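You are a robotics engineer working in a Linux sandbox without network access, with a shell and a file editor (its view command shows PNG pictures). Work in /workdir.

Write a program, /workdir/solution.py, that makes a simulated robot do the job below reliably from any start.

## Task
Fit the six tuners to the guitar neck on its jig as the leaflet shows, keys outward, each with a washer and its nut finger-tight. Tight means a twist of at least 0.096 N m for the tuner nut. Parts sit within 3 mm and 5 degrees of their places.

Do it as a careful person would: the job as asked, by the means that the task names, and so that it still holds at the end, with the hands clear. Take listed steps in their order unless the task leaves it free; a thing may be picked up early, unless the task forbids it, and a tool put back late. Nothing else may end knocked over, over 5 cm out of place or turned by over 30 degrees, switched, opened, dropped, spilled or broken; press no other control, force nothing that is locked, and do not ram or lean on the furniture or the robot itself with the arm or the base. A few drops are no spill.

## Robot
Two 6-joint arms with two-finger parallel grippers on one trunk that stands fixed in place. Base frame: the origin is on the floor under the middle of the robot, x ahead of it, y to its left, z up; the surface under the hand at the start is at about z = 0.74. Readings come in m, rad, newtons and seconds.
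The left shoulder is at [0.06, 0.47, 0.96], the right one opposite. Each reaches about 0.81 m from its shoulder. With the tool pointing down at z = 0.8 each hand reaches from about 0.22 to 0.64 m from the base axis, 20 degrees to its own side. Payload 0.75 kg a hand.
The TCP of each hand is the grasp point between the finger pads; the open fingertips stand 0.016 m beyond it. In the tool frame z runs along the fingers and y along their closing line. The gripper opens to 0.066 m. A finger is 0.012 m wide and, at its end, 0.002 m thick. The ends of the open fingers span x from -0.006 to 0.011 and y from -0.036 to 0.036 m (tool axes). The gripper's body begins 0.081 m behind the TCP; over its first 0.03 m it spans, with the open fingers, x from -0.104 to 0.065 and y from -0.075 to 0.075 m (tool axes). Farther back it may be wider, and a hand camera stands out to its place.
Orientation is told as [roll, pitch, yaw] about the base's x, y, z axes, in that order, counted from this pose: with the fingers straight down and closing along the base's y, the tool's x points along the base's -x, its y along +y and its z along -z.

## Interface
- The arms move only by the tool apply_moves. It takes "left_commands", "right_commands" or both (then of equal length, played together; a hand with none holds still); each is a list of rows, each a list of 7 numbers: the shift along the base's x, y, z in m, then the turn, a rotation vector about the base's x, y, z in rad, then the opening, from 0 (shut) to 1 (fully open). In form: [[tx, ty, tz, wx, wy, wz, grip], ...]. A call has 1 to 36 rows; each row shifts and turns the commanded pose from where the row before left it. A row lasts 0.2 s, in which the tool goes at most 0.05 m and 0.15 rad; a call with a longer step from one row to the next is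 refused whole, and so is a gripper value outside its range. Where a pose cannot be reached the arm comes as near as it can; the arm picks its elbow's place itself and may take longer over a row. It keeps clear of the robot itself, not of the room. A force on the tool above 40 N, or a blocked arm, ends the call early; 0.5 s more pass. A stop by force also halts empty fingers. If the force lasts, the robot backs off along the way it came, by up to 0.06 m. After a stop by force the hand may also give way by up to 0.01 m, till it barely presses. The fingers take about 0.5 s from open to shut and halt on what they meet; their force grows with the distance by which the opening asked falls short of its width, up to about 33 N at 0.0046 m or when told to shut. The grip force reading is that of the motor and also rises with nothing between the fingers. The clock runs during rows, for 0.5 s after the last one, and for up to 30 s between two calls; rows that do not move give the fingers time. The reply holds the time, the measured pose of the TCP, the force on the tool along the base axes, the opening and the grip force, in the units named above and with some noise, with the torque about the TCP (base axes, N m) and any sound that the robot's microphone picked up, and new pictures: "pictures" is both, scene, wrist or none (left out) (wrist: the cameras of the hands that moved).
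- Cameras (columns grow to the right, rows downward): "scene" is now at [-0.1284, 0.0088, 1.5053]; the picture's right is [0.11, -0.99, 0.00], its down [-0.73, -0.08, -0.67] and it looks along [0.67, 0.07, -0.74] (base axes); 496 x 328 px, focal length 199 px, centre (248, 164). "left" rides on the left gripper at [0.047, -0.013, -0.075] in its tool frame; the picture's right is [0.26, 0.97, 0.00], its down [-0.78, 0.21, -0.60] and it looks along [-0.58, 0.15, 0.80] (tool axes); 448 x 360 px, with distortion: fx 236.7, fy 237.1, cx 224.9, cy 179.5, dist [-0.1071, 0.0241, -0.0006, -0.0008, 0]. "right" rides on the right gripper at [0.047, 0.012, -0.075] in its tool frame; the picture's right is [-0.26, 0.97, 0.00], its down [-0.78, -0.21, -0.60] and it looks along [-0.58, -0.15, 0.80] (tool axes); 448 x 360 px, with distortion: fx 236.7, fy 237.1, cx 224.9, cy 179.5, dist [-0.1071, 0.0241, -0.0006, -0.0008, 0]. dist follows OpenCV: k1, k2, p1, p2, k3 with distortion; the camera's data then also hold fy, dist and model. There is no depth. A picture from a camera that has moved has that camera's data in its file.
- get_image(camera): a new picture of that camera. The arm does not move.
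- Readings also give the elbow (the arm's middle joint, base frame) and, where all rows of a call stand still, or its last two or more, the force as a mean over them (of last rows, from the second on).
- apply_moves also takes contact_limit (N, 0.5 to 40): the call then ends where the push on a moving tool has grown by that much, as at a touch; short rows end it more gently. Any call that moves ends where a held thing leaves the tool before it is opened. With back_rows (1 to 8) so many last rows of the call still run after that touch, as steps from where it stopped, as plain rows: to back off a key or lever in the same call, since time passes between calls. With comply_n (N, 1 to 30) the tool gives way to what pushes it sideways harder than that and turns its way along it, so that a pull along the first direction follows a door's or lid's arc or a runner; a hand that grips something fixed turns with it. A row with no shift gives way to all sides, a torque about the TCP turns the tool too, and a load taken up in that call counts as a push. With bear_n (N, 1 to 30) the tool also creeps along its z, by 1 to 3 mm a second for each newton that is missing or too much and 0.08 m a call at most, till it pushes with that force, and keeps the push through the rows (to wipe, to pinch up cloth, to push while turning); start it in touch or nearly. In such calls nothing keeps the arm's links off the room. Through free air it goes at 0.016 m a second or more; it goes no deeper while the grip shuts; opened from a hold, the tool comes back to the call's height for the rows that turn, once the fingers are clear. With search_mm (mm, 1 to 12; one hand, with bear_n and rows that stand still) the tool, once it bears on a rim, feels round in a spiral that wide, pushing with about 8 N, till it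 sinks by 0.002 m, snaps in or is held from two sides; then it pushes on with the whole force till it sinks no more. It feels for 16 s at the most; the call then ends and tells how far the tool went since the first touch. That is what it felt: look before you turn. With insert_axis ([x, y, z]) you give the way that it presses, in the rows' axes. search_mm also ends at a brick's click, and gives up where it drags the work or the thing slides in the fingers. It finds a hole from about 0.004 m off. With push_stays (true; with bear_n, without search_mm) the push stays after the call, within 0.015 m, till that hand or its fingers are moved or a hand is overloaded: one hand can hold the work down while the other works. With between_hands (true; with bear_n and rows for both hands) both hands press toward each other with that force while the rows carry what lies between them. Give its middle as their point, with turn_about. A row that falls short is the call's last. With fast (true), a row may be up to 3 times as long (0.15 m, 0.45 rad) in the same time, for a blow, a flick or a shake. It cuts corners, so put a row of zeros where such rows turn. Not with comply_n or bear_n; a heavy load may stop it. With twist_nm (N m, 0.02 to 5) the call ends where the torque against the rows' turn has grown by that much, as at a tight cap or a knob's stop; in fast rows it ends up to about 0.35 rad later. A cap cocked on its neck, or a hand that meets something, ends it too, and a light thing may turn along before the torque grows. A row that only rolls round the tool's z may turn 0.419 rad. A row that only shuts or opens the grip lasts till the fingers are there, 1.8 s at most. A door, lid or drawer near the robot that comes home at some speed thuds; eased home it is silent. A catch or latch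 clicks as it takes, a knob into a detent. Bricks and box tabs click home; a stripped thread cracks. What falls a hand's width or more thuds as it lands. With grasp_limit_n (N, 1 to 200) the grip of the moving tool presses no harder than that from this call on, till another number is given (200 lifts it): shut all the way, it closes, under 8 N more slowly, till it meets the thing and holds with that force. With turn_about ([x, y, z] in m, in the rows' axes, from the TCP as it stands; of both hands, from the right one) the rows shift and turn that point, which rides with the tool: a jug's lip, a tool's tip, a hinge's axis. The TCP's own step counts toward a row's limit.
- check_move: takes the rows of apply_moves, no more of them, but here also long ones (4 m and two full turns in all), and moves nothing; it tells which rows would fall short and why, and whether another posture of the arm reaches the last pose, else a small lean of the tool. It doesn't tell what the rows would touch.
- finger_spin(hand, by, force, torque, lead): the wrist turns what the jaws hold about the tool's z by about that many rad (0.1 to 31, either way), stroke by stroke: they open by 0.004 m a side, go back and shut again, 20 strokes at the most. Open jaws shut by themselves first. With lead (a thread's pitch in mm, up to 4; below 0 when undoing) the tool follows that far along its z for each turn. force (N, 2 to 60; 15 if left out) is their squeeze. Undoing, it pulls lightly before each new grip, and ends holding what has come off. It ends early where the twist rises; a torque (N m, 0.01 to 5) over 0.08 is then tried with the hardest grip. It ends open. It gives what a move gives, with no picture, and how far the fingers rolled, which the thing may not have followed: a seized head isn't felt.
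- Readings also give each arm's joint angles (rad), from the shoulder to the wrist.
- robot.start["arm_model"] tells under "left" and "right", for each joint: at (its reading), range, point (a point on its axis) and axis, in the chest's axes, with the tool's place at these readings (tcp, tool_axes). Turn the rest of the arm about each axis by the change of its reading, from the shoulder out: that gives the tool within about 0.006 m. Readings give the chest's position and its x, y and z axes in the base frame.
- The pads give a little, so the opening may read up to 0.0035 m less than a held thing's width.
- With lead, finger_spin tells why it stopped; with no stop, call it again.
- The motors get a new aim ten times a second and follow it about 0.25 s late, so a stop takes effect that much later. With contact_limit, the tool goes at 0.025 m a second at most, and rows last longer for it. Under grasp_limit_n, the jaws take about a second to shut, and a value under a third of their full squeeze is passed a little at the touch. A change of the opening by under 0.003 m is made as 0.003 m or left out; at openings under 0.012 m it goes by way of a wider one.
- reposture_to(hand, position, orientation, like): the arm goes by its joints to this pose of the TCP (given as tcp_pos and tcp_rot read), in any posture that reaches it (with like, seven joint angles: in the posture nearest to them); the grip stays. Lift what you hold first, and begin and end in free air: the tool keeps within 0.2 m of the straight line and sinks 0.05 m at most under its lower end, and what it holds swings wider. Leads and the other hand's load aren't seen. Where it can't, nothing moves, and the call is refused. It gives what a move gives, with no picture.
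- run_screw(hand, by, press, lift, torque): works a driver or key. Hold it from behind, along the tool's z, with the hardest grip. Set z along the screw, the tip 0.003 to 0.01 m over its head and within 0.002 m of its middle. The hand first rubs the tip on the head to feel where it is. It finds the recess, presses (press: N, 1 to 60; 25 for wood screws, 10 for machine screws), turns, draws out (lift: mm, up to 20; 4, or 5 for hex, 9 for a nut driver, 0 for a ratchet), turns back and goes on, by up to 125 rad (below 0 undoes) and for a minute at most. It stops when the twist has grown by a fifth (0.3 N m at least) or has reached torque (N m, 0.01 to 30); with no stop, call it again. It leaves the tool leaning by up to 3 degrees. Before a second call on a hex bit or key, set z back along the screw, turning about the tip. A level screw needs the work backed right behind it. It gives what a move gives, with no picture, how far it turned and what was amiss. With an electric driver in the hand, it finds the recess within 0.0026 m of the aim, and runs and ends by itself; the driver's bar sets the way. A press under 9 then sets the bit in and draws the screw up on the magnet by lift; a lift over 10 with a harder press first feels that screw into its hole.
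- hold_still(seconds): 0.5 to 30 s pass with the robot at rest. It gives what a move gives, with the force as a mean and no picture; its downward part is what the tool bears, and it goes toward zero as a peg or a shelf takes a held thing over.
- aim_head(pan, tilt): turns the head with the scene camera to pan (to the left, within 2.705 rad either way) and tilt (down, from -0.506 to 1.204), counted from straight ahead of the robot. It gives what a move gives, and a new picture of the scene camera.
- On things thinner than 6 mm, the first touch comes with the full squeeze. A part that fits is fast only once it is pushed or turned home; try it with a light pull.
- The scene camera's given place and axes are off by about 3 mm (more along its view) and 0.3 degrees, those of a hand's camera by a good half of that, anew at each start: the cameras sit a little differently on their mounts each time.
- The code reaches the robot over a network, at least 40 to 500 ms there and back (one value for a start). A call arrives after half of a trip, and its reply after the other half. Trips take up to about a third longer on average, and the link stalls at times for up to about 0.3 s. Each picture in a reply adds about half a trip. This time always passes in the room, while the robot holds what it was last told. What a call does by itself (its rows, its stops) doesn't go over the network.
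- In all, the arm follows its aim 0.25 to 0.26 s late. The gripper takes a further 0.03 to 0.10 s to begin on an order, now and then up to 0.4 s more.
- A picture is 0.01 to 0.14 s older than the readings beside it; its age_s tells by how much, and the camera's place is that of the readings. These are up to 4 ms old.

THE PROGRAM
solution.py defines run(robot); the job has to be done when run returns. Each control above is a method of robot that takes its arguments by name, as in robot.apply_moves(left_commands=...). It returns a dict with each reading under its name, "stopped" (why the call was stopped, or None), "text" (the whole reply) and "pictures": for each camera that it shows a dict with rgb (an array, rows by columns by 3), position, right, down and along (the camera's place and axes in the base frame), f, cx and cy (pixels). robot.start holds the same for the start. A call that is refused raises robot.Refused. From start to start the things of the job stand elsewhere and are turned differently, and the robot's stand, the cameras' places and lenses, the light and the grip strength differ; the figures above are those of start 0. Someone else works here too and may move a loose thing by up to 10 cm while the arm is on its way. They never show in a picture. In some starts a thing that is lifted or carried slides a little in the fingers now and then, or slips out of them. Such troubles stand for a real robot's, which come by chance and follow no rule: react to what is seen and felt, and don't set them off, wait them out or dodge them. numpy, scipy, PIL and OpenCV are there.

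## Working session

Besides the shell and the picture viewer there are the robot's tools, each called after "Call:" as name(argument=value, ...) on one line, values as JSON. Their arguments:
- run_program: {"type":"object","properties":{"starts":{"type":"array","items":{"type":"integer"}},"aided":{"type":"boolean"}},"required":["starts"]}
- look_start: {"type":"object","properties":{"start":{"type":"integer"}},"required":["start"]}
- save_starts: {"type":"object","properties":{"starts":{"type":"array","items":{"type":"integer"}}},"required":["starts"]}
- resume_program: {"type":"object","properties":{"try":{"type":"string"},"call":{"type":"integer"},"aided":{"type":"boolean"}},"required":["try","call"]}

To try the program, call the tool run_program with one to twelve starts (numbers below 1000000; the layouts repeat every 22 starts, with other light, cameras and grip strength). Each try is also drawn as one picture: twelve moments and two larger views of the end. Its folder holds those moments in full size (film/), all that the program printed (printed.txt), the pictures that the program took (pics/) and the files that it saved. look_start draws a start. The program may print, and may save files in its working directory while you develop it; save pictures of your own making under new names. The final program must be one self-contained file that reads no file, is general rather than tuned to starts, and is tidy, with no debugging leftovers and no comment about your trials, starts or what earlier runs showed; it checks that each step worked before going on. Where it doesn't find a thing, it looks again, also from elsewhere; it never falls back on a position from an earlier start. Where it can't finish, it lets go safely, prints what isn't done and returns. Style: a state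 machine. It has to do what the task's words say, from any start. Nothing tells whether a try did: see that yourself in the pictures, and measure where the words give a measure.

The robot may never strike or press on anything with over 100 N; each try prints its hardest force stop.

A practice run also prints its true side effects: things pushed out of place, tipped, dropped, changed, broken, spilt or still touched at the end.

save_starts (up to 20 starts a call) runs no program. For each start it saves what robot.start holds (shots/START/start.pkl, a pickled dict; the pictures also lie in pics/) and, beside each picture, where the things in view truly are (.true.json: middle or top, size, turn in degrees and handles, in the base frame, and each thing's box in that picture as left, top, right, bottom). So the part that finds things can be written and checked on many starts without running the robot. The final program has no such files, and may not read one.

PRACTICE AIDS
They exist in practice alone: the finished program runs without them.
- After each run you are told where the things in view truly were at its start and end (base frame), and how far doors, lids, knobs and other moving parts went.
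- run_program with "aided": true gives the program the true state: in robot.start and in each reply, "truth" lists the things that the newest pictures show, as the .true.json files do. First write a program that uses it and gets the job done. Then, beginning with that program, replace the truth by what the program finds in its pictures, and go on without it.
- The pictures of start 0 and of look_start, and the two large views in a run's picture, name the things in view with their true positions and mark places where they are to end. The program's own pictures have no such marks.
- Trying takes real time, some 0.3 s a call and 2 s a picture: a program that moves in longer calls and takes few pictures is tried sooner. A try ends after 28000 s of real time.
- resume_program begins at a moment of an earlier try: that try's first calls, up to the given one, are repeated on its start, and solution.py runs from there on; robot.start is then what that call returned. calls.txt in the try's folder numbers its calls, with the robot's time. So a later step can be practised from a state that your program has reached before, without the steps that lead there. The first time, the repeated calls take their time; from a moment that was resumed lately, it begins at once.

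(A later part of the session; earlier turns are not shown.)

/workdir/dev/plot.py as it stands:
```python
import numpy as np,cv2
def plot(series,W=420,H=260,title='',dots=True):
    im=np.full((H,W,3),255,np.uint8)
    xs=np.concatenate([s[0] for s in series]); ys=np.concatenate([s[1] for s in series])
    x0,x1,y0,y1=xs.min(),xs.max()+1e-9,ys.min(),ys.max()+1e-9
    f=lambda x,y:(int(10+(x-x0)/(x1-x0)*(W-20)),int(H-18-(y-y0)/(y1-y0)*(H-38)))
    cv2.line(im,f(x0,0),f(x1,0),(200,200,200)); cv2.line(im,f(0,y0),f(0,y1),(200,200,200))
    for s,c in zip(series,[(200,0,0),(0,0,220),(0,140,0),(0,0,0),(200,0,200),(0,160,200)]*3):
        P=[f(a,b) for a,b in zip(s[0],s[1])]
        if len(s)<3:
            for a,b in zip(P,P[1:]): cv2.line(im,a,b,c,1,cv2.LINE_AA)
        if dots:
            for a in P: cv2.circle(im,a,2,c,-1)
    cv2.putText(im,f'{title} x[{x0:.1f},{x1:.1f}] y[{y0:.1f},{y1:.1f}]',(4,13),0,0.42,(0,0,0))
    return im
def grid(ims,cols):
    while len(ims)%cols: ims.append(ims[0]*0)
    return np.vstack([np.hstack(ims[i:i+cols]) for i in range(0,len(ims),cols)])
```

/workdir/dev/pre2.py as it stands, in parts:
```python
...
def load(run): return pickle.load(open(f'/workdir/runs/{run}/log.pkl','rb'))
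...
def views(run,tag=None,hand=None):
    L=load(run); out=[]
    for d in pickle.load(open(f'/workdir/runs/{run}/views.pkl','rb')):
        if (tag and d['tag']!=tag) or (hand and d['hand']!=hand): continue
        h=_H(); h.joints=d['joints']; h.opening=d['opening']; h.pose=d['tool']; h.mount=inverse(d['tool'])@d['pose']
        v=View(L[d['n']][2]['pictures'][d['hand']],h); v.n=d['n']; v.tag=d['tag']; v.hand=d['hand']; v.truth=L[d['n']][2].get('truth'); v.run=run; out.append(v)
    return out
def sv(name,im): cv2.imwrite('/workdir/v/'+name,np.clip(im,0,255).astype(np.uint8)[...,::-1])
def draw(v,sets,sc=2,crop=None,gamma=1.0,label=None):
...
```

```bash
cd /workdir/dev; cat src/60_room* src/70_job*
```

```text
# ---------------------------------------------------------------- what stands where

STAND_POINTS = np.vstack([lattice([STAND_FRONT + 0.008], steps(-0.7, 0.7, 0.008), steps(0.77, STAND_TOP + 0.008, 0.012)),
                          lattice([0.08, 0.11, 0.14], steps(-0.7, 0.7, 0.02), [STAND_TOP + 0.008])])


def leaflet_points(margin):
    half_width, height = np.add(LEAFLET_SIZE, margin)
    return np.array([[LEAFLET_SLOPE * z - margin, y, z] for y in steps(-half_width, half_width, 0.012) for z in steps(0, height, 0.012)])


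LEAFLET_SHAPES = [leaflet_points(margin) for margin in (0.008, 0.004, 0, -0.004)]


class Room:
    """The last seen poses of the things on the table."""

    def __init__(self):
        self.plate = self.leaflet = self.neck = self.neck_place = self.board = None
        self.leaflet_shape = LEAFLET_SHAPES[0]
        self.loose_tuners = []
        self.used_spots = []
        self.tuners_checked = self.neck_on = False
        self.seated, self.washers, self.nuts, self.tight = [], [], [], []
        self.rings = [Ring(kind, peg) for kind in (WASHER, NUT) for peg in kind.pegs]

    def set_board(self, pose):
        self.board = pose
        for ring in self.rings:
            if ring.peg is not None:
                ring.pose = pose @ flat(ring.peg)

    def seat(self, index):
        """The pose of a tuner in its pocket, key outward."""
        return self.plate @ flat(SEATS[index] - UP * POCKET_DEPTH, 0 if SEATS[index, 0] > 0 else np.pi)

    def tuners(self):
        return self.loose_tuners + [self.seat(k) for k in self.seated]

    def ground(self, pose, radius=0.0065):
        """The height of what is known to lie under the pose."""
        points = self.obstacles()
        return points[norm(points[:, :2] - pose[:2, 3], 1) < radius, 2].max(initial=TABLE)

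    def obstacles(self, apart_from=None):
        """Points on everything that the gripper must not touch, leaving out the part at the given pose and what lies under it."""
        things = [(np.eye(4), STAND_POINTS), (self.plate, JIG_POINTS), (self.leaflet, self.leaflet_shape),
                  (self.neck, NECK_POINTS), (self.board, BOARD_POINTS)]
        parts = [(T, TUNER_POINTS) for T in self.tuners()]
        parts += [(self.seat(k), cylinder(WASHER_RADIUS, WASHER_TOP, TIGHT_NUT_TOP)) for k in self.tight]
        parts += [(ring.pose, ring.kind.body) for ring in self.rings if ring.pose is not None]
        things += [(T, points) for T, points in parts if apart_from is None or apart(T, apart_from) > 0.008]
        points = np.vstack([place(T, points) for T, points in things if T is not None])
        if self.neck_on and apart_from is not None and apart(apart_from, self.plate) < 0.06:
            points = points[points[:, 2] > self.neck[2, 3] + MM]
        elif apart_from is not None:
            points = points[norm(points[:, :2] - apart_from[:2, 3], 1) > 0.009]
        return points


def apart(A, B):
    return norm(A[:2, 3] - B[:2, 3])


# ---------------------------------------------------------------- the job

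SURVEY_SPOTS = [(0.3, -0.32), (0.5, -0.4), (0.65, -0.2), (0.28, -0.12), (0.61, -0.03), (0.42, 0.05), (0.58, 0.15), (0.68, -0.38),
                (0.68, -0.08), (0.24, -0.42), (0.22, -0.22), (0.22, -0.03), (0.42, -0.25), (0.42, -0.1), (0.55, -0.12),
                (0.42, -0.52), (0.6, -0.52), (0.42, 0.22), (0.55, 0.05), (0.3, 0.12)]

TUNER_LEANS, TUNER_AZIMUTHS, _ = np.vstack([lattice([0, 12, 22, 30, 38, 45, -12, -24, -36, -44], range(0, 360, 10), [0]),
                                            lattice([-51, -55, -59], range(0, 360, 3), [0])]).T
TUNER_GRIPS = np.array([tool_at(UP * (0.025 if lean > -40 else 0.029), attitude(azimuth * DEG, lean * DEG),
                                PINCH + UP * (0 if lean > -40 else 0.003)) for lean, azimuth in zip(TUNER_LEANS, TUNER_AZIMUTHS)])
CARRYING_COST = 0.6 * (TUNER_LEANS / 45) ** 2
SEATING_COST = (CARRYING_COST + np.where(TUNER_LEANS < -24, np.inf, 1.2 * (TUNER_LEANS / 45) ** 2)
                + np.interp(np.abs(wrap(TUNER_AZIMUTHS, 360)), [0, 40, 70, 100, 135, 160], [4, 2.5, 0.6, 0, 0, 0.4]))
REGRIP_COST, LYING = 2.0, 50 * DEG
TIP_IN, DRAG_FORCE, DRAG_WEIGHT, SWAY_FORCE = 5 * DEG, 1.3, 1.8, 0.8


NECK_GRIPS = [tool_at([0, NECK_BALANCE, 0.003 + 0.024 * np.sin(tilt * DEG) * 0.4], rot_y(tilt * DEG) @ attitude(yaw * DEG, lean * DEG), [0, 0, 0.006])
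              for tilt in (0, 8, 15, 22) for lean, yaw in ((0, -90), (0, 90), (-15, -90), (-30, -90))]
NECK_OPENING, NECK_LIFT = 0.06, 0.07

RELAY_COST = 12
POST_YAWS = np.arange(0, 360, 10) * DEG
STROKE_LEANS = np.array([0, -8, -15, -22, -28, -31, -34, -37, -40, -43, -47]) * DEG
STROKE_OPENINGS_AND_GAPS = [(0.03, 0.002), (0.025, 0.002), (0.023, 0.002), (0.023, 0.001), (0.023, -0.0005)]
STROKE_GRIP, SNUG_TWIST, TIGHT_TWIST = 23, 0.1, 0.14
PRISED_OPENING, LOWEST_TIPS = NUT_WIDTH - 0.00035, WASHER_TOP + 0.0027
FLAT = 60 * DEG

MOST_VISITS = {"find_things": 3, "search_tuners": 20, "pick_tuner": 50, "fetch_tuner": 14, "pick_neck": 8, "choose_ring": 40,
               "press_washer": 20, "check_nut": 70, "grip_nut": 400, "look_again": 2, "recover": 12}


def plan_cost(plan):
    """A plan for a tuner is (costs by hand and grip, further cost, the tuner, where to set it down if at all)."""
    return plan[0].min() + plan[1]


class Job:
    """A state machine: each state is a method that does one step, checks it and returns the next state."""

    def __init__(self, robot):
        self.robot = robot
        self.left, self.right = self.hands = [Hand(robot, name) for name in ("left", "right")]
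        self.room = Room()
        self.hand = self.cargo = self.trouble = self.failed_state = None
        self.last_held, self.calibrated = np.array(SURVEY_SPOTS[0]), False
        self.failed_grips, self.failed_strays = [], []
        self.visits = Counter()

    def step(self, state):
        """Carry out one state and give the next."""
        name = state.__name__
        self.visits[name] += 1
        if self.visits[name] > MOST_VISITS.get(name, np.inf):
            self.trouble = f"{self.trouble or 'it did not work'}, and {name} was tried too often"
            return self.give_up
        try:
            return state()
        except (Trouble, self.robot.Refused) as trouble:
            trace("!! TROUBLE", type(trouble).__name__, trouble, self.robot.n)
            self.trouble, self.failed_state = trouble, name
            return None if state in (self.give_up, self.finish) else self.recover

    def next_step(self):
        room = self.room
        if not self.calibrated:
            return self.find_things
        if len(room.seated) < 6:
            return self.choose_tuner
        if not room.neck_on:
            return self.find_neck
        if len(room.tight) < len(room.nuts):
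            return self.plan_strokes
        if len(room.tight) < 6:
            return self.choose_ring
        return self.finish

    def finish(self):
        for hand in self.hands:
            self.park(hand)

    # ------------------------------------------------------------ looking

    def park(self, hand):
        spot = frame(attitude(0, 0), hand.shoulder + [0.24, 0.05 * np.sign(hand.shoulder[1]), 0])
        if norm(hand.pose[:3, 3] - spot[:3, 3]) > 0.03:
            hand.travel(spot, 0.87)

    def take(self, hand):
        """Have the table to this hand alone."""
        self.park(self.left if hand is self.right else self.right)
        return hand

    def overview(self, pan=0.0):
        for hand in self.hands:
            self.park(hand)
        return View(self.robot.aim_head(pan=pan, tilt=0.9)["pictures"]["scene"])

    def viewpoints(self, hand, target, distance, aside=0, slant=0):
        """Free poses from which the hand's camera has the target in the middle or aside by some degrees, each with a cost."""
        ray = rot_y(aside * DEG) @ hand.mount[:3, 2]
        poses = np.array([tool_at(target, attitude(yaw * DEG, lean * DEG), hand.mount[:3, 3] + ray * distance)
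                          for yaw in range(0, 360, 12) for lean in (37, 25, 12, 0, -12, -24)])
        obstacles = self.room.obstacles()
        poses = poses[hand.margin(poses) > 0.1]
        poses = [T for T in poses if OPEN_HAND.clearance(T, obstacles) > 0.012]
        return [(abs(np.arccos(-T[2, :3] @ ray) - slant) * (2 if slant else 1) + 0.08 * abs(hand.joints_for(T)[5] - hand.joints[5])
                 + 0.01 * aside + 0.3 * (hand is not (self.hand if slant else self.right)), hand, T) for T in poses]

    def look_at(self, target, distance, hands=None, asides=(0,), slant=0, beside=None):
        """A hand picture of the target, from as nearly above, or at the slant, as an arm can get.

        The other hand is parked unless it holds something; `beside` are poses that the left hand is about to take.
        """
        def cost(choice):
            effort, hand, T = choice
            if beside:
                effort += 20 * crowding([T], beside)
            return effort + (20 * crowding(hand.swing(hand.pose, T), [self.left.pose]) if self.cargo else 0)

        for further in (1, 1.3, 1.7):
            choices = [choice for hand in hands or self.hands for aside in asides
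                       for choice in self.viewpoints(hand, target, distance * further, aside, slant)]
            if choices:
                _, hand, T = min(choices, key=cost)
                if not self.cargo:
                    self.take(hand)
                hand.grip = 1.0
                hand.travel(T)
                return hand.look()
        raise Trouble("no camera gets a view of the place")

    def relocate(self, guess, locate, in_scene, hands=None, grips=()):
        """A view and a fit of a thing, which may have been moved since it was last seen. Room is left for the grips on it."""
        for _ in range(4):
            view = self.look_at(guess[:3, 3], 0.2, hands, beside=[guess @ G for G in grips])
            fit = locate(view, guess)
            trace("relocate", round(fit.share, 2), (fit.pose[:3, 3] - guess[:3, 3]) * 1e3, wrap(yaw_of(fit.pose) - yaw_of(guess)) / DEG)
            if fit.share > 0.5 and apart(fit.pose, guess) < 0.035:
                return view, fit.pose
            guess = fit.pose if fit.share > 0.5 else in_scene(self.overview(), guess)[0]
            guess = level(guess, guess[2, 3])
        raise Trouble("the neck or the peg board is no longer to be found")

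    def sight_board(self):
        view, pose = self.relocate(self.room.board, locate_board, spot_board)
        self.room.set_board(level(pose, BOARD_TOP))
        return view

    def sight_loose_neck(self):
        view, pose = self.relocate(self.room.neck, locate_loose_neck, spot_neck, [self.right],
                                   [raised(NECK_GRIPS[0], height) for height in (0, NECK_LIFT)])
        if lies_on_table(pose):
            pose = self.room.neck_place = level(pose, TABLE + HEAD_THICKNESS)
        self.room.neck = pose
        return view

    # ------------------------------------------------------------ getting ready

    def find_things(self):
        room = self.room
        for pan in (0.0, 0.2, -0.2):
            scene = self.overview(pan)
            room.plate, plate = PLATE_PATTERN.search(scene, is_red(scene) * 100.0, flat([0.48, 0, PLATE_TOP]),
                                                     np.array([0.2, 0.3]), (-5, 0, 5))
            room.leaflet, leaflet = find_leaflet(scene, room.plate)
            scene.hide(place(room.plate, JIG_POINTS))
            room.neck, neck = spot_neck(scene, flat([0.33, 0, TABLE + HEAD_THICKNESS]))
            room.board, board = spot_board(scene, flat([0.5, -0.2, BOARD_TOP]))
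            trace("scores", plate, leaflet, neck, board)
            if min(plate, leaflet, neck, board) > 0.3:
                for hand in self.hands:
                    hand.leaflet = room.leaflet
                return self.calibrate_arms
        raise Trouble("the jig, the neck or the peg board was not found")

    def calibrate_arms(self):
        sightings = {}
        for hand in self.hands:
            self.take(hand)
            poses = []
            for distance in (0.187, 0.24, 0.3):
                if len(poses) < 20:
                    poses += [T for _, _, T in self.viewpoints(hand, self.room.plate[:3, 3], distance) if T[2, 3] > 0.81]
            chosen = [max(poses, key=lambda T: hand.joints_for(T)[5])]
            while len(chosen) < 6:
                chosen.append(max(poses, key=lambda T: min(angle_between(T, S) + 3 * norm(T[:3, 2] - S[:3, 2]) for S in chosen)))
            views, sightings[hand] = [], []
            for T in sorted(chosen, key=lambda T: hand.joints_for(T)[5]):
                hand.travel(T)
                views.append(hand.look())
                fit = locate_plate(views[-1], self.room.plate)
                if fit.share > 0.5:
                    sightings[hand].append((hand.joints, inverse(views[-1].pose) @ fit.pose))
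            hand.mount, share = fit_mount(hand, views)
            trace(hand.name, len(sightings[hand]), "fingers", share)
        self.room.plate, misfit = calibrate(sightings, self.room.plate)
        trace("plate", self.room.plate[:3, 3] * 1e3, yaw_of(self.room.plate) / DEG, misfit)
        return self.survey

    def note_tuners(self, view):
        """Add the loose tuners that the picture shows to the list, or put their poses right."""
        room = self.room
        for fit in find_tuners(view):
            T = level(fit.pose, TABLE)
            if norm(place(room.plate, JIG_POINTS)[:, :2] - T[:2, 3], 1).min() > 0.007:
                room.loose_tuners = [S for S in room.loose_tuners if apart(S, T) > 0.018] + [T]

    def survey(self):
        room = self.room
        view = self.sight_board()
        room.set_board(brass_end_ahead(view, room.board))
        self.note_tuners(view)
        self.note_tuners(self.sight_loose_neck())
        self.calibrated = True
        trace("board", room.board[:3, 3] * 1e3, yaw_of(room.board) / DEG, "neck", room.neck[:3, 3] * 1e3, yaw_of(room.neck) / DEG)
        return self.search_tuners

    def search_spots(self, *first):
        """Places to look at; after a search that found nothing they are shifted."""
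        shift = 0.04 * np.array([(0, 0), (1, -1), (-1, 1)][self.visits["look_again"] % 3])
        return [np.r_[shift + spot, TABLE] for spot in (*first, *SURVEY_SPOTS)]

    def look_again(self):
        self.failed_strays = []
        return self.next_step

    def search_tuners(self):
        """Find the tuners that stand on the table; when one has gone missing, also one that fell."""
        room = self.room
        missing = self.visits["search_tuners"] > 1
        for spot in self.search_spots(self.last_held, room.plate[:2, 3]) if missing else self.search_spots():
            if len(room.tuners()) >= 6:
                break
            view = self.look_at(spot, 0.22)
            self.note_tuners(view)
            rough = self.stray_tuner(view) if missing else None
            if rough is not None:
                view = self.look_at(place(rough, [0.008, 0, 0.015]), 0.2)
                self.note_tuners(view)
                self.tuner = self.stray_tuner(view)
                if self.tuner is not None:
                    return self.fetch_tuner
        trace([(*(T[:2, 3] * 1e3).round(), round(yaw_of(T) / DEG)) for T in room.loose_tuners])
        if not room.loose_tuners:
            self.trouble = "a tuner is lost"
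            return self.look_again
        return self.choose_tuner

    def failures_at(self, pose):
        return sum(apart(T, pose) < 0.006 for T in self.failed_strays)

    def stray_tuner(self, view):
        """The pose of a tuner in the picture that is neither in a pocket nor upright on the table; None without one."""
        room = self.room
        if len(room.tuners()) >= 6:
            return None
        given_up = [T for T in self.failed_strays if self.failures_at(T) > 1]
        for points in [place(T, solid) for T in room.tuners() + given_up for solid in TUNER_SOLIDS]:
            view.hide(points, 4)
        for points in place(room.board, BOARD_POINTS), place(room.neck, NECK_POINTS):
            view.hide(points, 4)
        return find_fallen_tuner(view, room.ground)
```

```bash
cd /workdir/dev; cat ../runs/071_start143/out.txt | cut -c1-200 | head -60; cat src/45_neck.py; cat pre2.py; cat off.py
```

```text
== find_things [0]
scores 0.8033552169799805 0.9417465925216675 0.5398868322372437 0.767782986164093
== calibrate_arms [3]
left 5 fingers 1.0
right 5 fingers 1.0
plate [397.96 -31.19 756.  ] 0.09616715597175458 0.931918602145884
== survey [28]
relocate 1.0 [-2.98  1.29  1.7 ] 0.015195250946534464
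relocate 0.37 [-7.69 -4.37 -3.45] -23.566647068037874
relocate 0.23 [ 0.93  5.72 39.78] -32.503133220657965
relocate 0.24 [ 13.61  39.35 -18.82] 31.0167628352233
relocate 0.26 [ 13.17  39.15 -21.6 ] 30.858531224248985
!! TROUBLE Trouble the neck or the peg board is no longer to be found 46
== recover [46]
== next_step [46]
== find_things [46]
scores 0.8003860712051392 0.9396733641624451 0.5370819568634033 0.7682183980941772
== calibrate_arms [47]
left 5 fingers 0.9642857142857143
right 4 fingers 1.0
plate [398.59 -30.15 756.  ] 0.2071249984024202 0.8119092879369787
== survey [72]
relocate 1.0 [-0.84  1.62  2.24] 0.10473844568990692
relocate 0.38 [-4.8  -4.24 -1.4 ] -23.238766746959943
relocate 0.25 [ 13.77  39.29 -21.83] 30.99594909517562
relocate 0.24 [ 1.5   5.55 37.32] -32.52829304689016
relocate 0.26 [ 13.69  38.99 -23.64] 30.406085480393735
!! TROUBLE Trouble the neck or the peg board is no longer to be found 90
== recover [90]
== next_step [90]
== find_things [90]
scores 0.8062881827354431 0.9389443397521973 0.5366953015327454 0.7693135738372803
== calibrate_arms [91]
left 5 fingers 0.9821428571428571
right 4 fingers 1.0
plate [397.39 -30.96 756.  ] -0.008791552339059764 0.8116052226977571
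== survey [116]
relocate 1.0 [-3.09  1.47  2.18] -0.19052305573097192
relocate 0.34 [-7.18 -5.02 -2.03] -23.31172391909175
relocate 0.25 [ 12.57  38.99 -20.68] 30.92183329288917
relocate 0.23 [ 0.01  5.71 36.97] -32.80149032361091
relocate 0.24 [ 12.58  39.19 -20.15] 30.40606419333223
!! TROUBLE Trouble the neck or the peg board is no longer to be found 134
== recover [134]
== next_step [134]
== find_things [134]
== give_up [134]
Not finished: the neck or the peg board is no longer to be found, and find_things was tried too often. Still to be done: 6 tuners into their pockets, the neck onto them, 6 washers, 6 nuts.
== finish [134]
# ---------------------------------------------------------------- the neck
# Its frame stands on the headstock's face, amid the six holes, with the heel along +y.

HEAD_THICKNESS, HOLE_RADIUS, FRETBOARD_TOP = 0.015, 0.00522, 0.012
NECK_BALANCE, NECK_SEAT = 0.243, 0.022
HEAD = np.array([[-0.012, -0.086], [0.041, -0.072], [0.039, 0.06], [0.024, 0.077], [-0.024, 0.077], [-0.039, 0.06],
                 [-0.041, -0.066]])
HEAD_POINTS = lattice(steps(-0.041, 0.041, 0.004), steps(-0.082, 0.09, 0.004), [0])
NECK_POINTS = np.vstack([HEAD_POINTS, lattice(steps(-0.027, 0.027, 0.006), steps(0.094, 0.548, 0.006), [FRETBOARD_TOP + 0.002])])
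HEAD_PATTERN = Pattern(3 * MM, (rectangle(-0.056, 0.056, -0.1, 0.14), -1), (rectangle(-0.024, 0.024, 0.07, 0.1), 1), (HEAD, 1))
HOLES_PATTERN = Pattern(MM, *[(disc(seat, radius), value) for radius, value in ((0.009, 1), (0.005, -1)) for seat in SEATS])


def head_outline(view, T):
    points, tangents, normals = polygon(HEAD, 0, 0.003)
    rim = ~facing(view, T, points, normals) & (points[:, 1] < 0.07)
    return [Edges(view.red, *joined([circle(seat, HOLE_RADIUS, 20) for seat in SEATS]), 25),
            Edges(view.rgb, points[rim], tangents[rim], normals[rim], 20)]


def lies_on_table(neck):
    return neck[2, 3] < TABLE + HEAD_THICKNESS + 0.007


def spot_neck(scene, guess):
    return HEAD_PATTERN.search(scene, scene.red - scene.blue, guess, np.array([0.2, 0.3]), range(-30, 31, 5))


def locate_neck(view, guess, reach=0.06, turn=24):
    rough, _ = HOLES_PATTERN.search(view, view.red, guess, reach, np.arange(-turn, turn + 1, 3))
    return Fit(view, head_outline, rough, spread(5, 5, 3, 4), (8, 6, 4, 2.5, 1.5, 1.5))


def locate_loose_neck(view, guess):
    """The neck may lie on the table, or on or against the jig."""
    fit = locate_neck(view, guess)
    if fit.share > 0.7:
        return fit
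    fits = [locate_neck(view, level(guess, TABLE + height) @ frame(rot_y(roll * DEG)), 0.08, 24)
            for height in steps(HEAD_THICKNESS, 0.075, 0.015) for roll in (0, -16, 16, -32, 32)]
    return max(fit, *fits, key=lambda fit: fit.count)


import glob,pickle,sys
exec(''.join(open(_f).read() for _f in sorted(glob.glob('/workdir/dev/src/*.py'))))
trace=print
from plot import plot,grid
np.set_printoptions(suppress=True,linewidth=200,precision=2)
def load(run): return pickle.load(open(f'/workdir/runs/{run}/log.pkl','rb'))
class _H: pass
def views(run,tag=None,hand=None):
    L=load(run); out=[]
    for d in pickle.load(open(f'/workdir/runs/{run}/views.pkl','rb')):
        if (tag and d['tag']!=tag) or (hand and d['hand']!=hand): continue
        h=_H(); h.joints=d['joints']; h.opening=d['opening']; h.pose=d['tool']; h.mount=inverse(d['tool'])@d['pose']
        v=View(L[d['n']][2]['pictures'][d['hand']],h); v.n=d['n']; v.tag=d['tag']; v.hand=d['hand']; v.truth=L[d['n']][2].get('truth'); v.run=run; out.append(v)
    return out
def sv(name,im): cv2.imwrite('/workdir/v/'+name,np.clip(im,0,255).astype(np.uint8)[...,::-1])
def draw(v,sets,sc=2,crop=None,gamma=1.0,label=None):
    im=cv2.resize((255*(v.rgb/255)**gamma).astype(np.uint8),None,fx=sc,fy=sc,interpolation=cv2.INTER_CUBIC)
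    for P,c in zip(sets,[(0,255,0),(0,255,255),(255,0,255),(255,255,0),(60,120,255)]*9):
        if len(P):
            for q in v.project(P): cv2.circle(im,tuple(np.clip(np.round((q+.5)*sc-.5),-9999,9999).astype(int)),1,c,-1)
    if crop is not None:
        c,r=crop; u=np.round((v.project(np.array(c))+.5)*sc).astype(int); r=int(r*sc); im=cv2.copyMakeBorder(im,2*r,2*r,2*r,2*r,0); u=np.clip(u,-r,[448*sc+r,360*sc+r]).astype(int); im=im[u[1]+r:u[1]+3*r,u[0]+r:u[0]+3*r]
    im=np.ascontiguousarray(im[::-1,::-1]); cv2.putText(im,str(label if label is not None else getattr(v,'n','')),(3,14),0,0.5,(255,255,0)); return im
# offline restore of a checkpoint
import glob,pickle,sys
exec(''.join(open(_f).read() for _f in sorted(glob.glob('/workdir/dev/src/*.py')))+open('/workdir/dev/devtail.py').read())
from plot import plot,grid
class _R:
    n=0; log=[]
def job_at(run,n): return restore(_R(),open('/workdir/runs/%s/ck/%d.pkl'%(run,n),'rb').read())
```

```bash
cd /workdir/dev; cat src/74_rings.py
```

```text
    # ------------------------------------------------------------ washers and nuts from the board to the posts

    def picking_costs(self, ring):
        """By hand, lean and azimuth. An arm wavers most along its length, so the jaws should close across that."""
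        grips = ring.grips.reshape(-1, 4, 4)
        costs = self.efforts(ring.pose, grips, ring.kind.opening, 0.001)
        costs += [0.8 * np.abs((ring.pose @ grips)[:, :3, 1] @ unit(ring.pose[:3, 3] - hand.shoulder)) for hand in self.hands]
        return costs.reshape(2, len(RING_LEANS), -1) + (np.where(RING_LEANS < 0, 4.8, 2.4) * RING_LEANS ** 2)[:, None]

    def placing_costs(self, index):
        """By hand, lean and yaw."""
        grips = np.array([tips_at(np.zeros(3), yaw, lean) for lean in RING_LEANS for yaw in POST_YAWS])
        place_at = flat(place(self.room.seat(index), UP * LOWEST_TIPS))
        return self.efforts(place_at, grips, self.kind.opening - 0.004).reshape(2, len(RING_LEANS), -1)

    def choose_ring(self):
        """Share the washers, or later the nuts, out among the posts, and take the easiest pair.

        Hand and lean have to suit both places; the ring may turn about its axis on the way.
        """
        room = self.room
        self.kind = WASHER if len(room.washers) < 6 else NUT
        seats = [k for k in range(6) if k not in (room.washers if self.kind is WASHER else room.nuts)]
        rings = [ring for ring in room.rings if ring.kind is self.kind]
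        if len(rings) < len(seats):
            return self.search_ring
        if any(ring.peg is not None for ring in rings):
            self.sight_board()
        picks, drops = [self.picking_costs(ring) for ring in rings], [self.placing_costs(k) for k in seats]
        totals = np.array([[pick.min(2) + drop.min(2) for drop in drops] for pick in picks])
        costs = np.minimum(totals.min((2, 3)), RELAY_COST)
        i, j = min(zip(*linear_sum_assignment(costs)), key=lambda pair: costs[pair] + 3 * rings[pair[0]].misses - RELAY_COST * rings[pair[0]].tilted)
        self.ring, self.seat, self.spot = rings[i], seats[j], None
        if costs[i, j] == RELAY_COST or self.ring.tilted:
            return self.plan_relay(picks[i], drops[j])
        return self.adopt_ring(picks[i], drops[j])

    def adopt_ring(self, pick, drop):
        totals = pick.min(2) + drop.min(2)
        if not np.isfinite(totals.min()):
            raise Trouble(f"no hand can bring a {self.kind.name} to its post")
        hand, lean = np.unravel_index(totals.argmin(), totals.shape)
        self.hand, self.lean, self.yaw = self.hands[hand], RING_LEANS[lean], POST_YAWS[drop[hand, lean].argmin()]
        self.grip = self.ring.grips[lean, pick[hand, lean].argmin() % self.ring.grips.shape[1]]
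        trace("plan", self.kind.name, self.seat, self.hand.name, self.ring.pose[:2, 3] * 1e3, "lean", round(self.lean / DEG), "yaws", round(heading(self.ring.pose @ self.grip) / DEG), round(self.yaw / DEG), "cost %.2f" % totals.min(), "peg" if self.ring.peg is not None else "flat", "" if self.spot is None else self.spot[:2, 3] * 1e3)
        return self.pick_ring

    def plan_relay(self, pick, drop):
        """Find a place on the table where a ring can be gripped anew, or by the other hand."""
        grips = np.array([tips_at(np.zeros(3), yaw, lean) for lean in RING_LEANS for yaw in POST_YAWS])

        def costs_at(spot, opening=None):
            costs = self.efforts(raised(spot, HOVER), grips, opening).reshape(drop.shape) + 4 * RING_LEANS[:, None] ** 2
            return (pick.min(2) + costs.min(2)).min() + (drop.min(2) + costs.min(2)).min(), spot, costs

        rough = sorted((costs_at(flat([*p, TABLE])) for p in self.free_places(self.ring.pose, 0.04)), key=lambda plan: plan[0])
        _, self.spot, costs = min((costs_at(plan[1], self.kind.opening) for plan in rough[:8]), key=lambda plan: plan[0])
        return self.adopt_ring(pick, costs)

    def pick_ring(self):
        kind, ring, hand = self.kind, self.ring, self.take(self.hand)
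        hand.grip = kind.opening / FULL_OPENING
        hand.travel(raised(ring.pose @ self.grip, 0.018))
        pose = ring.locate(hand.look())
        if pose is None:
            return self.put_ring_off
        goal = pose @ self.grip
        hand.settle(raised(goal, 0.014), PAD, across=1.5 * MM, height=4 * MM, angle=1.5 * DEG, tries=4)
        n = self.robot.n
        if ring.tilted:
            hand.settle(goal, PAD, across=1.2 * MM, height=MM, angle=np.pi)
        elif ring.peg is None:
            hand.set_opening(kind.width + 0.007)
            hand.kneel(goal, HOVER)
        else:
            hand.straddle(goal, kind.width)
        hand.set_opening(kind.shut, grasp_limit_n=kind.squeeze)
        trace("  shut", self.robot.n - n, hand.error(goal, PAD) @ rot_z(heading(hand.pose)) * 1e3, "op %.1f" % (hand.opening * 1e3), truth_near(self.robot, kind, pose))
        if not kind.pinch + 0.0004 < hand.opening < kind.width + (0.003 if ring.tilted else 0.0005):
            self.let_go(hand, kind.opening, 0.02)
            return self.put_ring_off
        self.room.rings.remove(ring)
        self.hold("ring", pose, kind.pinch)
        self.held[1, 3] = 0
        hand.settle(raised(hand.pose, 0.009), PAD, across=1.2 * MM, height=3 * MM, angle=np.pi, tries=5)
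        trace("  lifted", (hand.pose @ self.held - pose)[:3, 3] * 1e3, "op %.1f" % (hand.opening * 1e3), truth_near(self.robot, kind, pose), [t['centre'][2] for t in truths(self.robot, 'peg board')])
        return self.place_ring if self.spot is None else self.set_ring_down

    def put_ring_off(self):
        """Leave a ring on a peg for later; after three misses, or off its peg, it has to be found anew."""
        self.ring.misses += 1
        if self.ring.peg is not None and self.ring.misses < 3:
            return self.choose_ring
        self.room.rings.remove(self.ring)
        self.failed_strays.append(self.ring.pose)
        self.last_held = self.ring.pose[:2, 3]
        return self.search_ring

    def ring_at(self, point):
        """The tool pose that puts the middle of the held ring's underside at the point."""
        return tool_at(point + UP * self.kind.thickness, attitude(self.yaw, self.lean), self.held[:3, 3])

    def withdraw_ring(self):
        """Find a place on the table for a ring that has to be gripped afresh."""
        hand, drop = self.hand, self.placing_costs(self.seat)
        hand.go(raised(hand.pose, 0.02), 0.005)
        pick = np.full(drop.shape, np.inf)
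        pick[self.hands.index(hand), RING_LEANS == self.lean] = 0
        self.plan_relay(pick, drop)
        return self.set_ring_down

    def set_ring_down(self):
        hand, goal = self.hand, self.ring_at(self.spot[:3, 3])
        self.carry(raised(goal, 0.018), CLEAR_LEVEL)
        hand.touch_down(goal, PAD, -0.009 if self.ring.tilted else 0.002)
        hand.ease()
        self.check_grip()
        pose = level(hand.pose @ self.held, TABLE + self.kind.thickness)
        self.let_go(hand, self.kind.opening)
        if not self.ring.tilted:
            self.room.rings.append(Ring(self.kind, pose=pose))
        return self.choose_ring

    def see_posts(self, view, seat):
        """The foot of a post where this picture has it."""
        def outline(view, T):
            return posts_outline(view, T) + [washer_rim(view, T, SEATS[k] - UP * POCKET_DEPTH) for k in self.room.washers]

        fit = Fit(view, outline, self.room.plate, spread(1.3, 0.4, 0.1, 0.3), (5, 4, 3, 2, 1.5, 1.5))
        trace("  posts", fit.count, round(fit.share, 2), (place(fit.pose, SEATS[seat]) - place(self.room.plate, SEATS[seat])) * 1e3)
        return place(fit.pose, SEATS[seat] - UP * POCKET_DEPTH)

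    def see_held_ring(self):
        """See how the ring lies in the fingers, and where the post is."""
        kind, hand = self.kind, self.hand
        view, guess = hand.look(), hand.pose @ self.held
        fit = kind.locate_held(view, guess)
        trace("in hand", fit.count, round(fit.share, 2), place(inverse(hand.pose), fit.pose[:3, 3]) * 1e3 - self.held[:3, 3] * 1e3, rotvec(fit.pose[:3, :3] @ guess[:3, :3].T) / DEG, truth_near(self.robot, kind, guess))
        if fit.share > 0.5:
            self.held = inverse(hand.pose) @ fit.pose
        view.hide(place(hand.pose @ self.held, kind.body), 1)
        self.foot = self.see_posts(view, self.seat)

    def lower(self, goal, depth, step):
        """Take the held ring down in small steps to the depth over its goal, unless it strays; gives the height reached."""
        for _ in range(5):
            error = self.hand.error(goal, self.held[:3, 3])
            if -error[2] < depth or norm(error[:2]) > 0.0018:
                break
            self.hand.nudge(np.r_[0.7 * error[:2], -step], self.held[:3, 3])
        return -self.hand.error(goal, self.held[:3, 3])[2]

    def place_ring(self):
        """Line the ring up over its post, by pictures that show both, and let it down onto the bush."""
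        kind, hand = self.kind, self.hand
        self.foot = self.room.seat(self.seat)[:3, 3]
        self.carry(self.ring_at(self.foot + UP * (POST_TOP + 0.012)), CLEAR_LEVEL)
        hand.settle(self.ring_at(self.foot + UP * (POST_TOP + 0.008)), self.held[:3, 3], 3 * MM, 2.5 * MM, 1.5 * DEG)
        self.see_held_ring()
        hand.settle(self.ring_at(self.foot + UP * (POST_TOP + 0.003)), self.held[:3, 3], 0.6 * MM, 1.2 * MM, np.pi, 25)
        self.see_held_ring()
        for _ in range(6):
            hand.settle(self.ring_at(self.foot + UP * (POST_TOP + 0.003)), self.held[:3, 3], 0.8 * MM, 1.5 * MM, np.pi)
            if self.lower(self.ring_at(self.foot + UP * POST_TOP), -1.5 * MM, 1.8 * MM) < 0:
                break
        goal = self.ring_at(self.foot + UP * (BUSH_TOP + 0.003))
        hand.settle(goal, self.held[:3, 3], (0.35 if kind is NUT else 0.6) * MM, 1.2 * MM, np.pi, 25)
        trace("  settled", hand.error(goal, self.held[:3, 3]) * 1e3)
        self.check_grip()
        if kind is WASHER:
            self.let_go(hand, kind.opening - 0.004, 0.016)
            self.presses = 0
            return self.check_washer
        height = self.lower(self.ring_at(self.foot + UP * (LOOSE_NUT_TOP - NUT_THICKNESS)), 0.5 * MM, 1.2 * MM)
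        trace("  down to %.1f" % (height * 1e3), "op %.1f" % (hand.opening * 1e3))
        hand.ease()
        self.let_go(hand, kind.opening - 0.004, 0.02)
        self.room.nuts.append(self.seat)
        self.phase, self.nut_top = self.yaw, LOOSE_NUT_TOP
        return self.plan_strokes

    def check_washer(self):
        """Only a slanting view shows whether the washer lies flat."""
        self.hand.set_opening(0.045)
        view = self.hand.look()
        foot = self.foot = self.see_posts(view, self.seat)
        shown = washer_shown(view, foot)
        if unit(view.eye - foot)[2] > np.cos(27 * DEG):
            view = self.look_at(foot + UP * WASHER_TOP, 0.155, slant=37 * DEG)
            foot = self.see_posts(view, self.seat)
        trace("after", self.presses, truth_near(self.robot, WASHER, flat(self.foot)), "slant %.0f" % (np.arccos(unit(view.eye - foot)[2]) / DEG))
        if shown > 0.7 and (washer_is_down(view, foot) or self.presses > 1 and self.pressed_home):
            self.room.washers.append(self.seat)
            return self.next_step
        return self.press_washer if shown > 0.4 and self.presses < 4 else self.search_ring

    def press_washer(self):
        """A washer may jam askew on the bush; the fingertips push it down on either side of that, lightly at first."""
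        hand, goal = self.take(self.hand), tips_on(self.foot + UP * WASHER_TOP, self.yaw, self.lean)
        if angle_between(hand.pose, goal) > 8 * DEG or apart(hand.pose, goal) > 0.01:
            hand.travel(raised(goal, 0.022))
        hand.settle(raised(goal, 0.012), PAD, 2 * MM, 2.5 * MM, np.pi)
        hand.set_opening(0.0125)
        hand.settle(raised(goal, 0.010), PAD, 0.6 * MM, 1.5 * MM, np.pi)
        self.pressed_home = hand.touch_down(goal, PAD, -0.002 if self.presses == 0 else 0) < 0.002
        self.presses += 1
        hand.lead(UP * 0.02, PAD, UP)
        return self.check_washer

    def search_ring(self):
        """Look for a ring that fell: first at its post, then where it was last held, then all over the table."""
        room, kind = self.room, self.kind
        view = self.look_at(place(room.seat(self.seat), UP * WASHER_TOP), 0.15)
        self.foot = self.see_posts(view, self.seat)
        if kind is WASHER and self.seat not in room.washers and washer_shown(view, self.foot) > 0.4:
            self.adopt_ring(*[self.placing_costs(self.seat)] * 2)
            self.take(self.hand).travel(tips_on(self.foot + UP * (POST_TOP + 0.01), self.yaw, self.lean))
            self.presses = 0
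            return self.check_washer
        if kind is NUT and self.seat not in room.nuts and has_nut(view, self.foot, find_nut(view, self.foot, 0, LOOSE_NUT_TOP)):
            room.nuts.append(self.seat)
            self.phase, self.nut_top = 0, LOOSE_NUT_TOP
            return self.plan_strokes
        if self.note_flat_ring(view) or self.note_tilted_ring(view):
            return self.choose_ring
        self.sight_board()
        for spot in self.search_spots(self.last_held, room.board[:2, 3], room.plate[:2, 3]):
            view = self.look_at(spot, 0.19)
            if self.note_flat_ring(view) or self.note_pegged_ring(view) or self.note_tilted_ring(view):
                return self.choose_ring
        self.trouble = f"a {kind.name} is lost"
        return self.look_again

    def note_ring(self, ring):
        """Add a ring to the list, unless it is out of reach or has been missed there again and again."""
        if ring is None or self.failures_at(ring.pose) > 2:
            return False
        if not np.isfinite(self.picking_costs(ring)).any():
            trace("out of reach", ring.pose[:3, 3] * 1e3)
            return False
        trace("found", ring.kind.name, ring.pose[:3, 3] * 1e3, ring.peg is not None, ring.tilted)
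        self.room.rings.append(ring)
        return True

    def note_pegged_ring(self, view):
        room, kind = self.room, self.kind
        for peg in ALL_PEGS * [1, 1, 0] + UP * (PEG_TOP + kind.thickness):
            pose = room.board @ flat(peg)
            if view.faces(pose[:3, 3]) and all(apart(pose, ring.pose) > 0.008 for ring in room.rings):
                fit = kind.locate(view, pose, 1.6 * MM)
                if fit.share > 0.65 and fit.count > 30 and self.note_ring(Ring(kind, peg, pose)):
                    return True
        return False

    def note_flat_ring(self, view):
        room, kind = self.room, self.kind
        for z in (BOARD_TOP, room.neck[2, 3], TABLE):
            for T in spot_rings(view, kind, flat(view.at_height([view.centre], z + kind.thickness)[0]), 0.15):
                if abs(room.ground(T) - z) > 0.003:
                    continue
                ring = Ring(kind, pose=T)
                if kind is NUT:
                    guesses = [S @ flat((0, 0, 0), yaw * DEG) for S in around(T, 1.6 * MM) for yaw in (0, 20, 40)]
                    fit = best_fit(view, nut_outline, guesses, spread(2, 0.5, 1, 8))
                    trace("loose nut", round(fit.share, 2), T[:3, 3] * 1e3)
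                    ring = Ring(kind, pose=level(fit.pose, T[2, 3])) if fit.share > 0.7 else self.tilted_ring(view, [[*T[:2, 3], z]])
                if self.note_ring(ring):
                    return True
        return False

    def note_tilted_ring(self, view):
        """Look for a ring that leans on a peg or a post."""
        room = self.room
        spots = np.vstack([place(room.board, ALL_PEGS * [1, 1, 0]), place(room.plate, SEATS + UP * NECK_SEAT)])
        return view.faces(spots).any() and self.note_ring(self.tilted_ring(view, spots[view.faces(spots)]))

    def tilted_ring(self, view, spots):
        """The tilted ring that the picture suggests near one of the spots, after a closer look; None without one."""
        def fit_in(view, spots):
            for ring in room.rings:
                view.hide(place(ring.pose, ring.kind.body), 2)
            for k in room.washers:
                view.hide(place(room.seat(k), cylinder(WASHER_RADIUS, HEAD_FACE, TIGHT_NUT_TOP if k in room.nuts else WASHER_TOP)), 2)
            return find_tilted(view, kind, spots)

        room, kind = self.room, self.kind
        fit = fit_in(view, spots)
        if fit.share < 0.58:
            return None
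        spot = min(spots, key=lambda spot: norm(spot - fit.pose[:3, 3]))
        fit = max(fit, fit_in(self.look_at(fit.pose[:3, 3], 0.13), [spot]), key=lambda fit: fit.count)
        if fit.share < 0.74 or fit.count < 35:
            return None
        return Ring(kind, pose=flat(place(fit.pose, -UP * kind.thickness / 2), np.arctan2(fit.pose[1, 2], fit.pose[0, 2])), tilted=True)
```

```bash
cd /workdir/dev; cat > aa1.py <<'E'
from pre2 import *
vs=views('071_start143')
print([(v.n,v.tag,v.hand) for v in vs if v.n<47][-6:])
L=load('071_start143')
for t in L[0][2].get('truth',[]) or []:
    if t['name']=='guitar neck': print(t)
ims=[]
for v in [v for v in vs if 28<v.n<47][1:3]:
    ims.append(draw(v,[],1))
    for t in v.truth or []:
        if 'neck' in t['name']: print(v.n,t)
sc=[l[2]['pictures']['scene']['rgb'] for l in L[:40] if l[2].get('pictures') and 'scene' in l[2]['pictures']][0]
sc=cv2.resize(sc,(544,360))
sv('a.png',np.hstack(ims+[sc]))
E
python3 aa1.py; sed -n 1,200p src/20_view.py | grep -n "class Pattern" -A48
```

```text
[(28, 'calibrate_arms', 'right'), (30, 'survey', 'right'), (32, 'survey', 'right'), (36, 'survey', 'right'), (40, 'survey', 'right'), (44, 'survey', 'right')]
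{'name': 'guitar neck', 'centre': [0.245, 0.094, 0.754], 'size': [0.633, 0.082, 0.028], 'yaw': -98.0, 'tilt': 0, 'foot_top_z': [0.74, 0.767]}
32 {'name': 'guitar neck', 'centre': [0.245, 0.094, 0.754], 'size': [0.633, 0.082, 0.028], 'yaw': -98.0, 'tilt': 0, 'foot_top_z': [0.74, 0.767]}
36 {'name': 'guitar neck', 'centre': [0.245, 0.094, 0.754], 'size': [0.633, 0.082, 0.028], 'yaw': -98.0, 'tilt': 0, 'foot_top_z': [0.74, 0.767]}
36 {'name': 'neck block', 'centre': [0.458, 0.89, 0.76], 'size': [0.055, 0.028, 0.04], 'yaw': 0.0, 'tilt': 0, 'foot_top_z': [0.74, 0.78]}
155:class Pattern:
156-    """What a level thing looks like from above: polygons that are bright (+), dark (-) or either (0)."""
157-
158-    def __init__(self, step, *layers):
159-        self.step = step
160-        cells = np.ceil(np.abs(np.vstack([corners[:, :2] for corners, _ in layers])).max(0) / step).astype(int)
161-        self.half, values = cells * step, np.zeros(2 * cells + 1, np.float32)
162-        for corners, value in layers:
163-            cv2.fillPoly(values, [np.round((corners[:, :2] / step + cells)[:, ::-1] * 8).astype(np.int32)], value, shift=3)
164-        self.values = np.where(values > 0, values / values[values > 0].sum(), values / -values[values < 0].sum())
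165-
166-    def search(self, view, image, guess, reach, yaws):
167-        """The best pose within reach of the guess, and how well it matches (up to 1)."""
168-        matches = []
169-        for yaw in yaws:
170-            T = guess @ flat((0, 0, 0), yaw * DEG)
171-            plan = np.ma.masked_invalid(view.plan(image, T, self.half + reach, self.step))
172-            plan = plan.filled(plan.mean() if plan.count() else 0).astype(np.float32)
173-            contrast, mean, power = (cv2.matchTemplate(values, weights / 2, cv2.TM_CCORR) for values, weights in
174-                                     ((plan, self.values), (plan, np.abs(self.values)), (plan ** 2, np.abs(self.values))))
175-            scores = contrast / np.sqrt(np.maximum(power - mean ** 2, 0) + 150)
176-            shift = np.unravel_index(scores.argmax(), scores.shape) - (np.array(scores.shape) - 1) / 2
177-            matches.append((T @ flat([*shift * self.step, 0]), float(scores.max())))
178-        return max(matches, key=lambda match: match[1])
179-
180-
181-def grown(corners, margin):
182-    return corners + np.sign(corners - corners.mean(0)) * margin
183-
184-
185-def disc(centre, radius):
186-    return circle((*centre[:2], 0), radius, 16)[0]
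187-
188-
189-def level(T, z):
190-    """The pose set upright at the height z."""
191-    return flat([*T[:2, 3], z], yaw_of(T))
192-
193-
```

View /workdir/v/a.png

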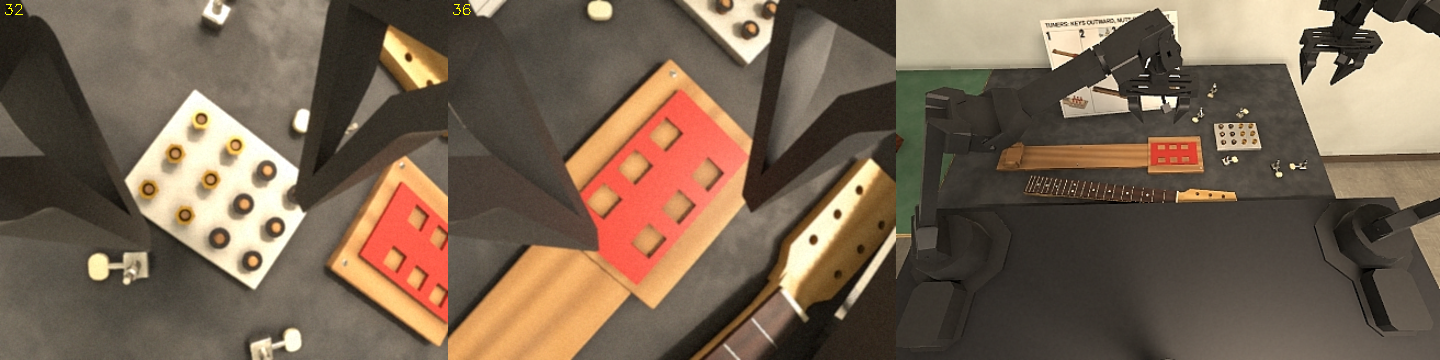

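```bash
cd /workdir/dev; sed -n 1,75p src/20_view.py; grep -n "STAND_" src/*.py | head; grep -n "def spot_board" -B3 -A6 src/50_board.py
```

```text
# ---------------------------------------------------------------- pictures

def camera_pose(picture):
    u, _, vt = np.linalg.svd(np.array([picture["right"], picture["down"], picture["along"]], float).T)
    return frame(u @ vt, picture["position"])


def sample(image, uv):
    if image.ndim == 3:
        return np.stack([sample(channel, uv) for channel in cv2.split(image)], -1)
    return map_coordinates(image, [uv[..., 1], uv[..., 0]], order=1, cval=np.nan)


class View:
    """A picture together with its camera's pose and lens."""

    def __init__(self, picture, hand=None):
        self.rgb = picture["rgb"].astype(np.float32)
        self.red, self.green, self.blue = cv2.split(self.rgb)
        self.grey = self.rgb.mean(2)
        self.focal = np.array([picture["f"], picture.get("fy", picture["f"])])
        self.centre = np.array([picture["cx"], picture["cy"]])
        self.lens = np.array(picture.get("dist", np.zeros(5)), float)
        self.hidden = np.zeros(self.grey.shape, np.uint8)
        self.pose = camera_pose(picture)
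        if hand:
            self.joints, self.opening, self.tool = hand.joints, hand.opening, hand.pose
            self.pose = self.tool @ hand.mount
            for side in (-1, 1):
                self.hide(place(self.tool, finger_hull(side, self.opening)), 2)

    @property
    def eye(self):
        return self.pose[:3, 3]

    def project(self, points):
        local = (np.asarray(points) - self.eye) @ self.pose[:3, :3]
        depth = np.maximum(local[..., 2], MM)
        x, y = local[..., 0] / depth, local[..., 1] / depth
        r2 = np.minimum(x * x + y * y, 3)
        k1, k2, p1, p2, k3 = self.lens
        gain = 1 + r2 * (k1 + r2 * (k2 + r2 * k3))
        return np.stack([x * gain + 2 * p1 * x * y + p2 * (r2 + 2 * x * x),
                         y * gain + p1 * (r2 + 2 * y * y) + 2 * p2 * x * y], -1) * self.focal + self.centre

    def faces(self, points):
        """Whether the points are within about 33 degrees of the camera's axis."""
        rays = points - self.eye
        return rays @ self.pose[:3, 2] > 0.84 * norm(rays, -1)

    def at_height(self, uv, z):
        """Where the rays through the pixels meet the level z."""
        matrix = np.array([[self.focal[0], 0, self.centre[0]], [0, self.focal[1], self.centre[1]], [0, 0, 1]])
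        xy = cv2.undistortPoints(np.asarray(uv, float).reshape(-1, 1, 2), matrix, self.lens).reshape(-1, 2)
        rays = np.c_[xy, np.ones(len(xy))] @ self.pose[:3, :3].T
        return self.eye + rays * ((z - self.eye[2]) / np.minimum(rays[:, 2], -1e-3))[:, None]

    def silhouette(self, points, margin=0):
        mask = np.zeros_like(self.hidden)
        hull = cv2.convexHull(np.round(np.clip(self.project(points), -2000, 2000) * 8).astype(np.int32))
        cv2.fillConvexPoly(mask, hull, 1, shift=3)
        return cv2.dilate(mask, np.ones((2 * margin + 1,) * 2, np.uint8)) if margin else mask

    def hide(self, points, margin=0):
        """Leave out the part of the picture that a convex body covers."""
        self.hidden |= self.silhouette(points, margin)

    def open_at(self, uv):
        return sample(self.hidden.astype(np.float32), uv) < 0.01

    def plan(self, image, T, half, step):
        """The image as seen from above on the xy plane of T; NaN where it is hidden."""
        xs, ys = (np.arange(-round(h / step), round(h / step) + 1) * step for h in half)
        grid = np.stack(np.meshgrid(xs, ys, [0.0], indexing="ij"), -1)[:, :, 0]
        uv = self.project(place(T, grid))
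src/10_hand.py:6:STAND_FRONT, STAND_TOP = 0.167, 0.824
src/10_hand.py:159:        return raised(T, (STAND_TOP + 0.02 - z[x < STAND_FRONT + 0.02]).max(initial=0))
src/40_tuner.py:166:        if apart(spot, view.pose) > view.eye[2] - TABLE or spot[0, 3] < STAND_FRONT + 0.04:
src/60_room.py:3:STAND_POINTS = np.vstack([lattice([STAND_FRONT + 0.008], steps(-0.7, 0.7, 0.008), steps(0.77, STAND_TOP + 0.008, 0.012)),
src/60_room.py:4:                          lattice([0.08, 0.11, 0.14], steps(-0.7, 0.7, 0.02), [STAND_TOP + 0.008])])
src/60_room.py:47:        things = [(np.eye(4), STAND_POINTS), (self.plate, JIG_POINTS), (self.leaflet, self.leaflet_shape),
20-    return [Edges(view.blue, points[k], tangents[k], -normals[k], 20, weight) for k, weight in ((~wall, 1.0), (wall, 0.2))]
21-
22-
23:def spot_board(scene, guess):
24-    return BOARD_PATTERN.search(scene, scene.blue, guess, 0.3, range(-90, 90, 6))
25-
26-
27-def locate_board(view, guess, reach=0.11):
28-    rough, _ = BOARD_PATTERN.search(view, view.blue, guess, reach, np.arange(-36, 37, 3))
29-    return Fit(view, board_outline, rough, spread(4, 1.5, 0.3, 3), (8, 6, 4, 2.5, 1.5))
```

```bash
cd /workdir/dev; cat > aa2.py <<'E'
from pre2 import *
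import os,re
out={}
for d in sorted(os.listdir('/workdir/runs'),reverse=True):
    m=re.match(r'(\d+)_start(\d+)',d)
    if not m or int(m[1])<40 or int(m[2]) in out or not os.path.exists(f'/workdir/runs/{d}/ck/0.pkl'): continue
    try: L=load(d)
    except Exception as e: continue
    tr={}
    for l in L[:40]:
        for t in l[2].get('truth') or []: tr.setdefault(t['name'],t)
    p=[l[2]['pictures']['scene'] for l in L[:8] if l[0]=='aim_head']
    if p and 'guitar neck' in tr: out[int(m[2])]=(p[0],tr)
pickle.dump(out,open('scenes.pkl','wb')); print(len(out),sorted(out))
E
time python3 aa2.py
```

```text
88 [0, 1, 2, 3, 4, 5, 6, 7, 8, 9, 10, 11, 12, 13, 14, 15, 16, 17, 18, 19, 20, 21, 22, 23, 24, 25, 27, 28, 31, 32, 34, 35, 37, 38, 44, 45, 46, 47, 48, 51, 52, 55, 58, 61, 62, 63, 66, 69, 70, 73, 74, 77, 79, 80, 81, 83, 84, 85, 89, 90, 91, 93, 94, 98, 100, 104, 110, 111, 112, 113, 117, 119, 121, 123, 126, 127, 133, 136, 137, 138, 140, 142, 143, 144, 146, 147, 150, 151]
real	0m17.098s
user	0m13.369s
sys	0m3.147s
```

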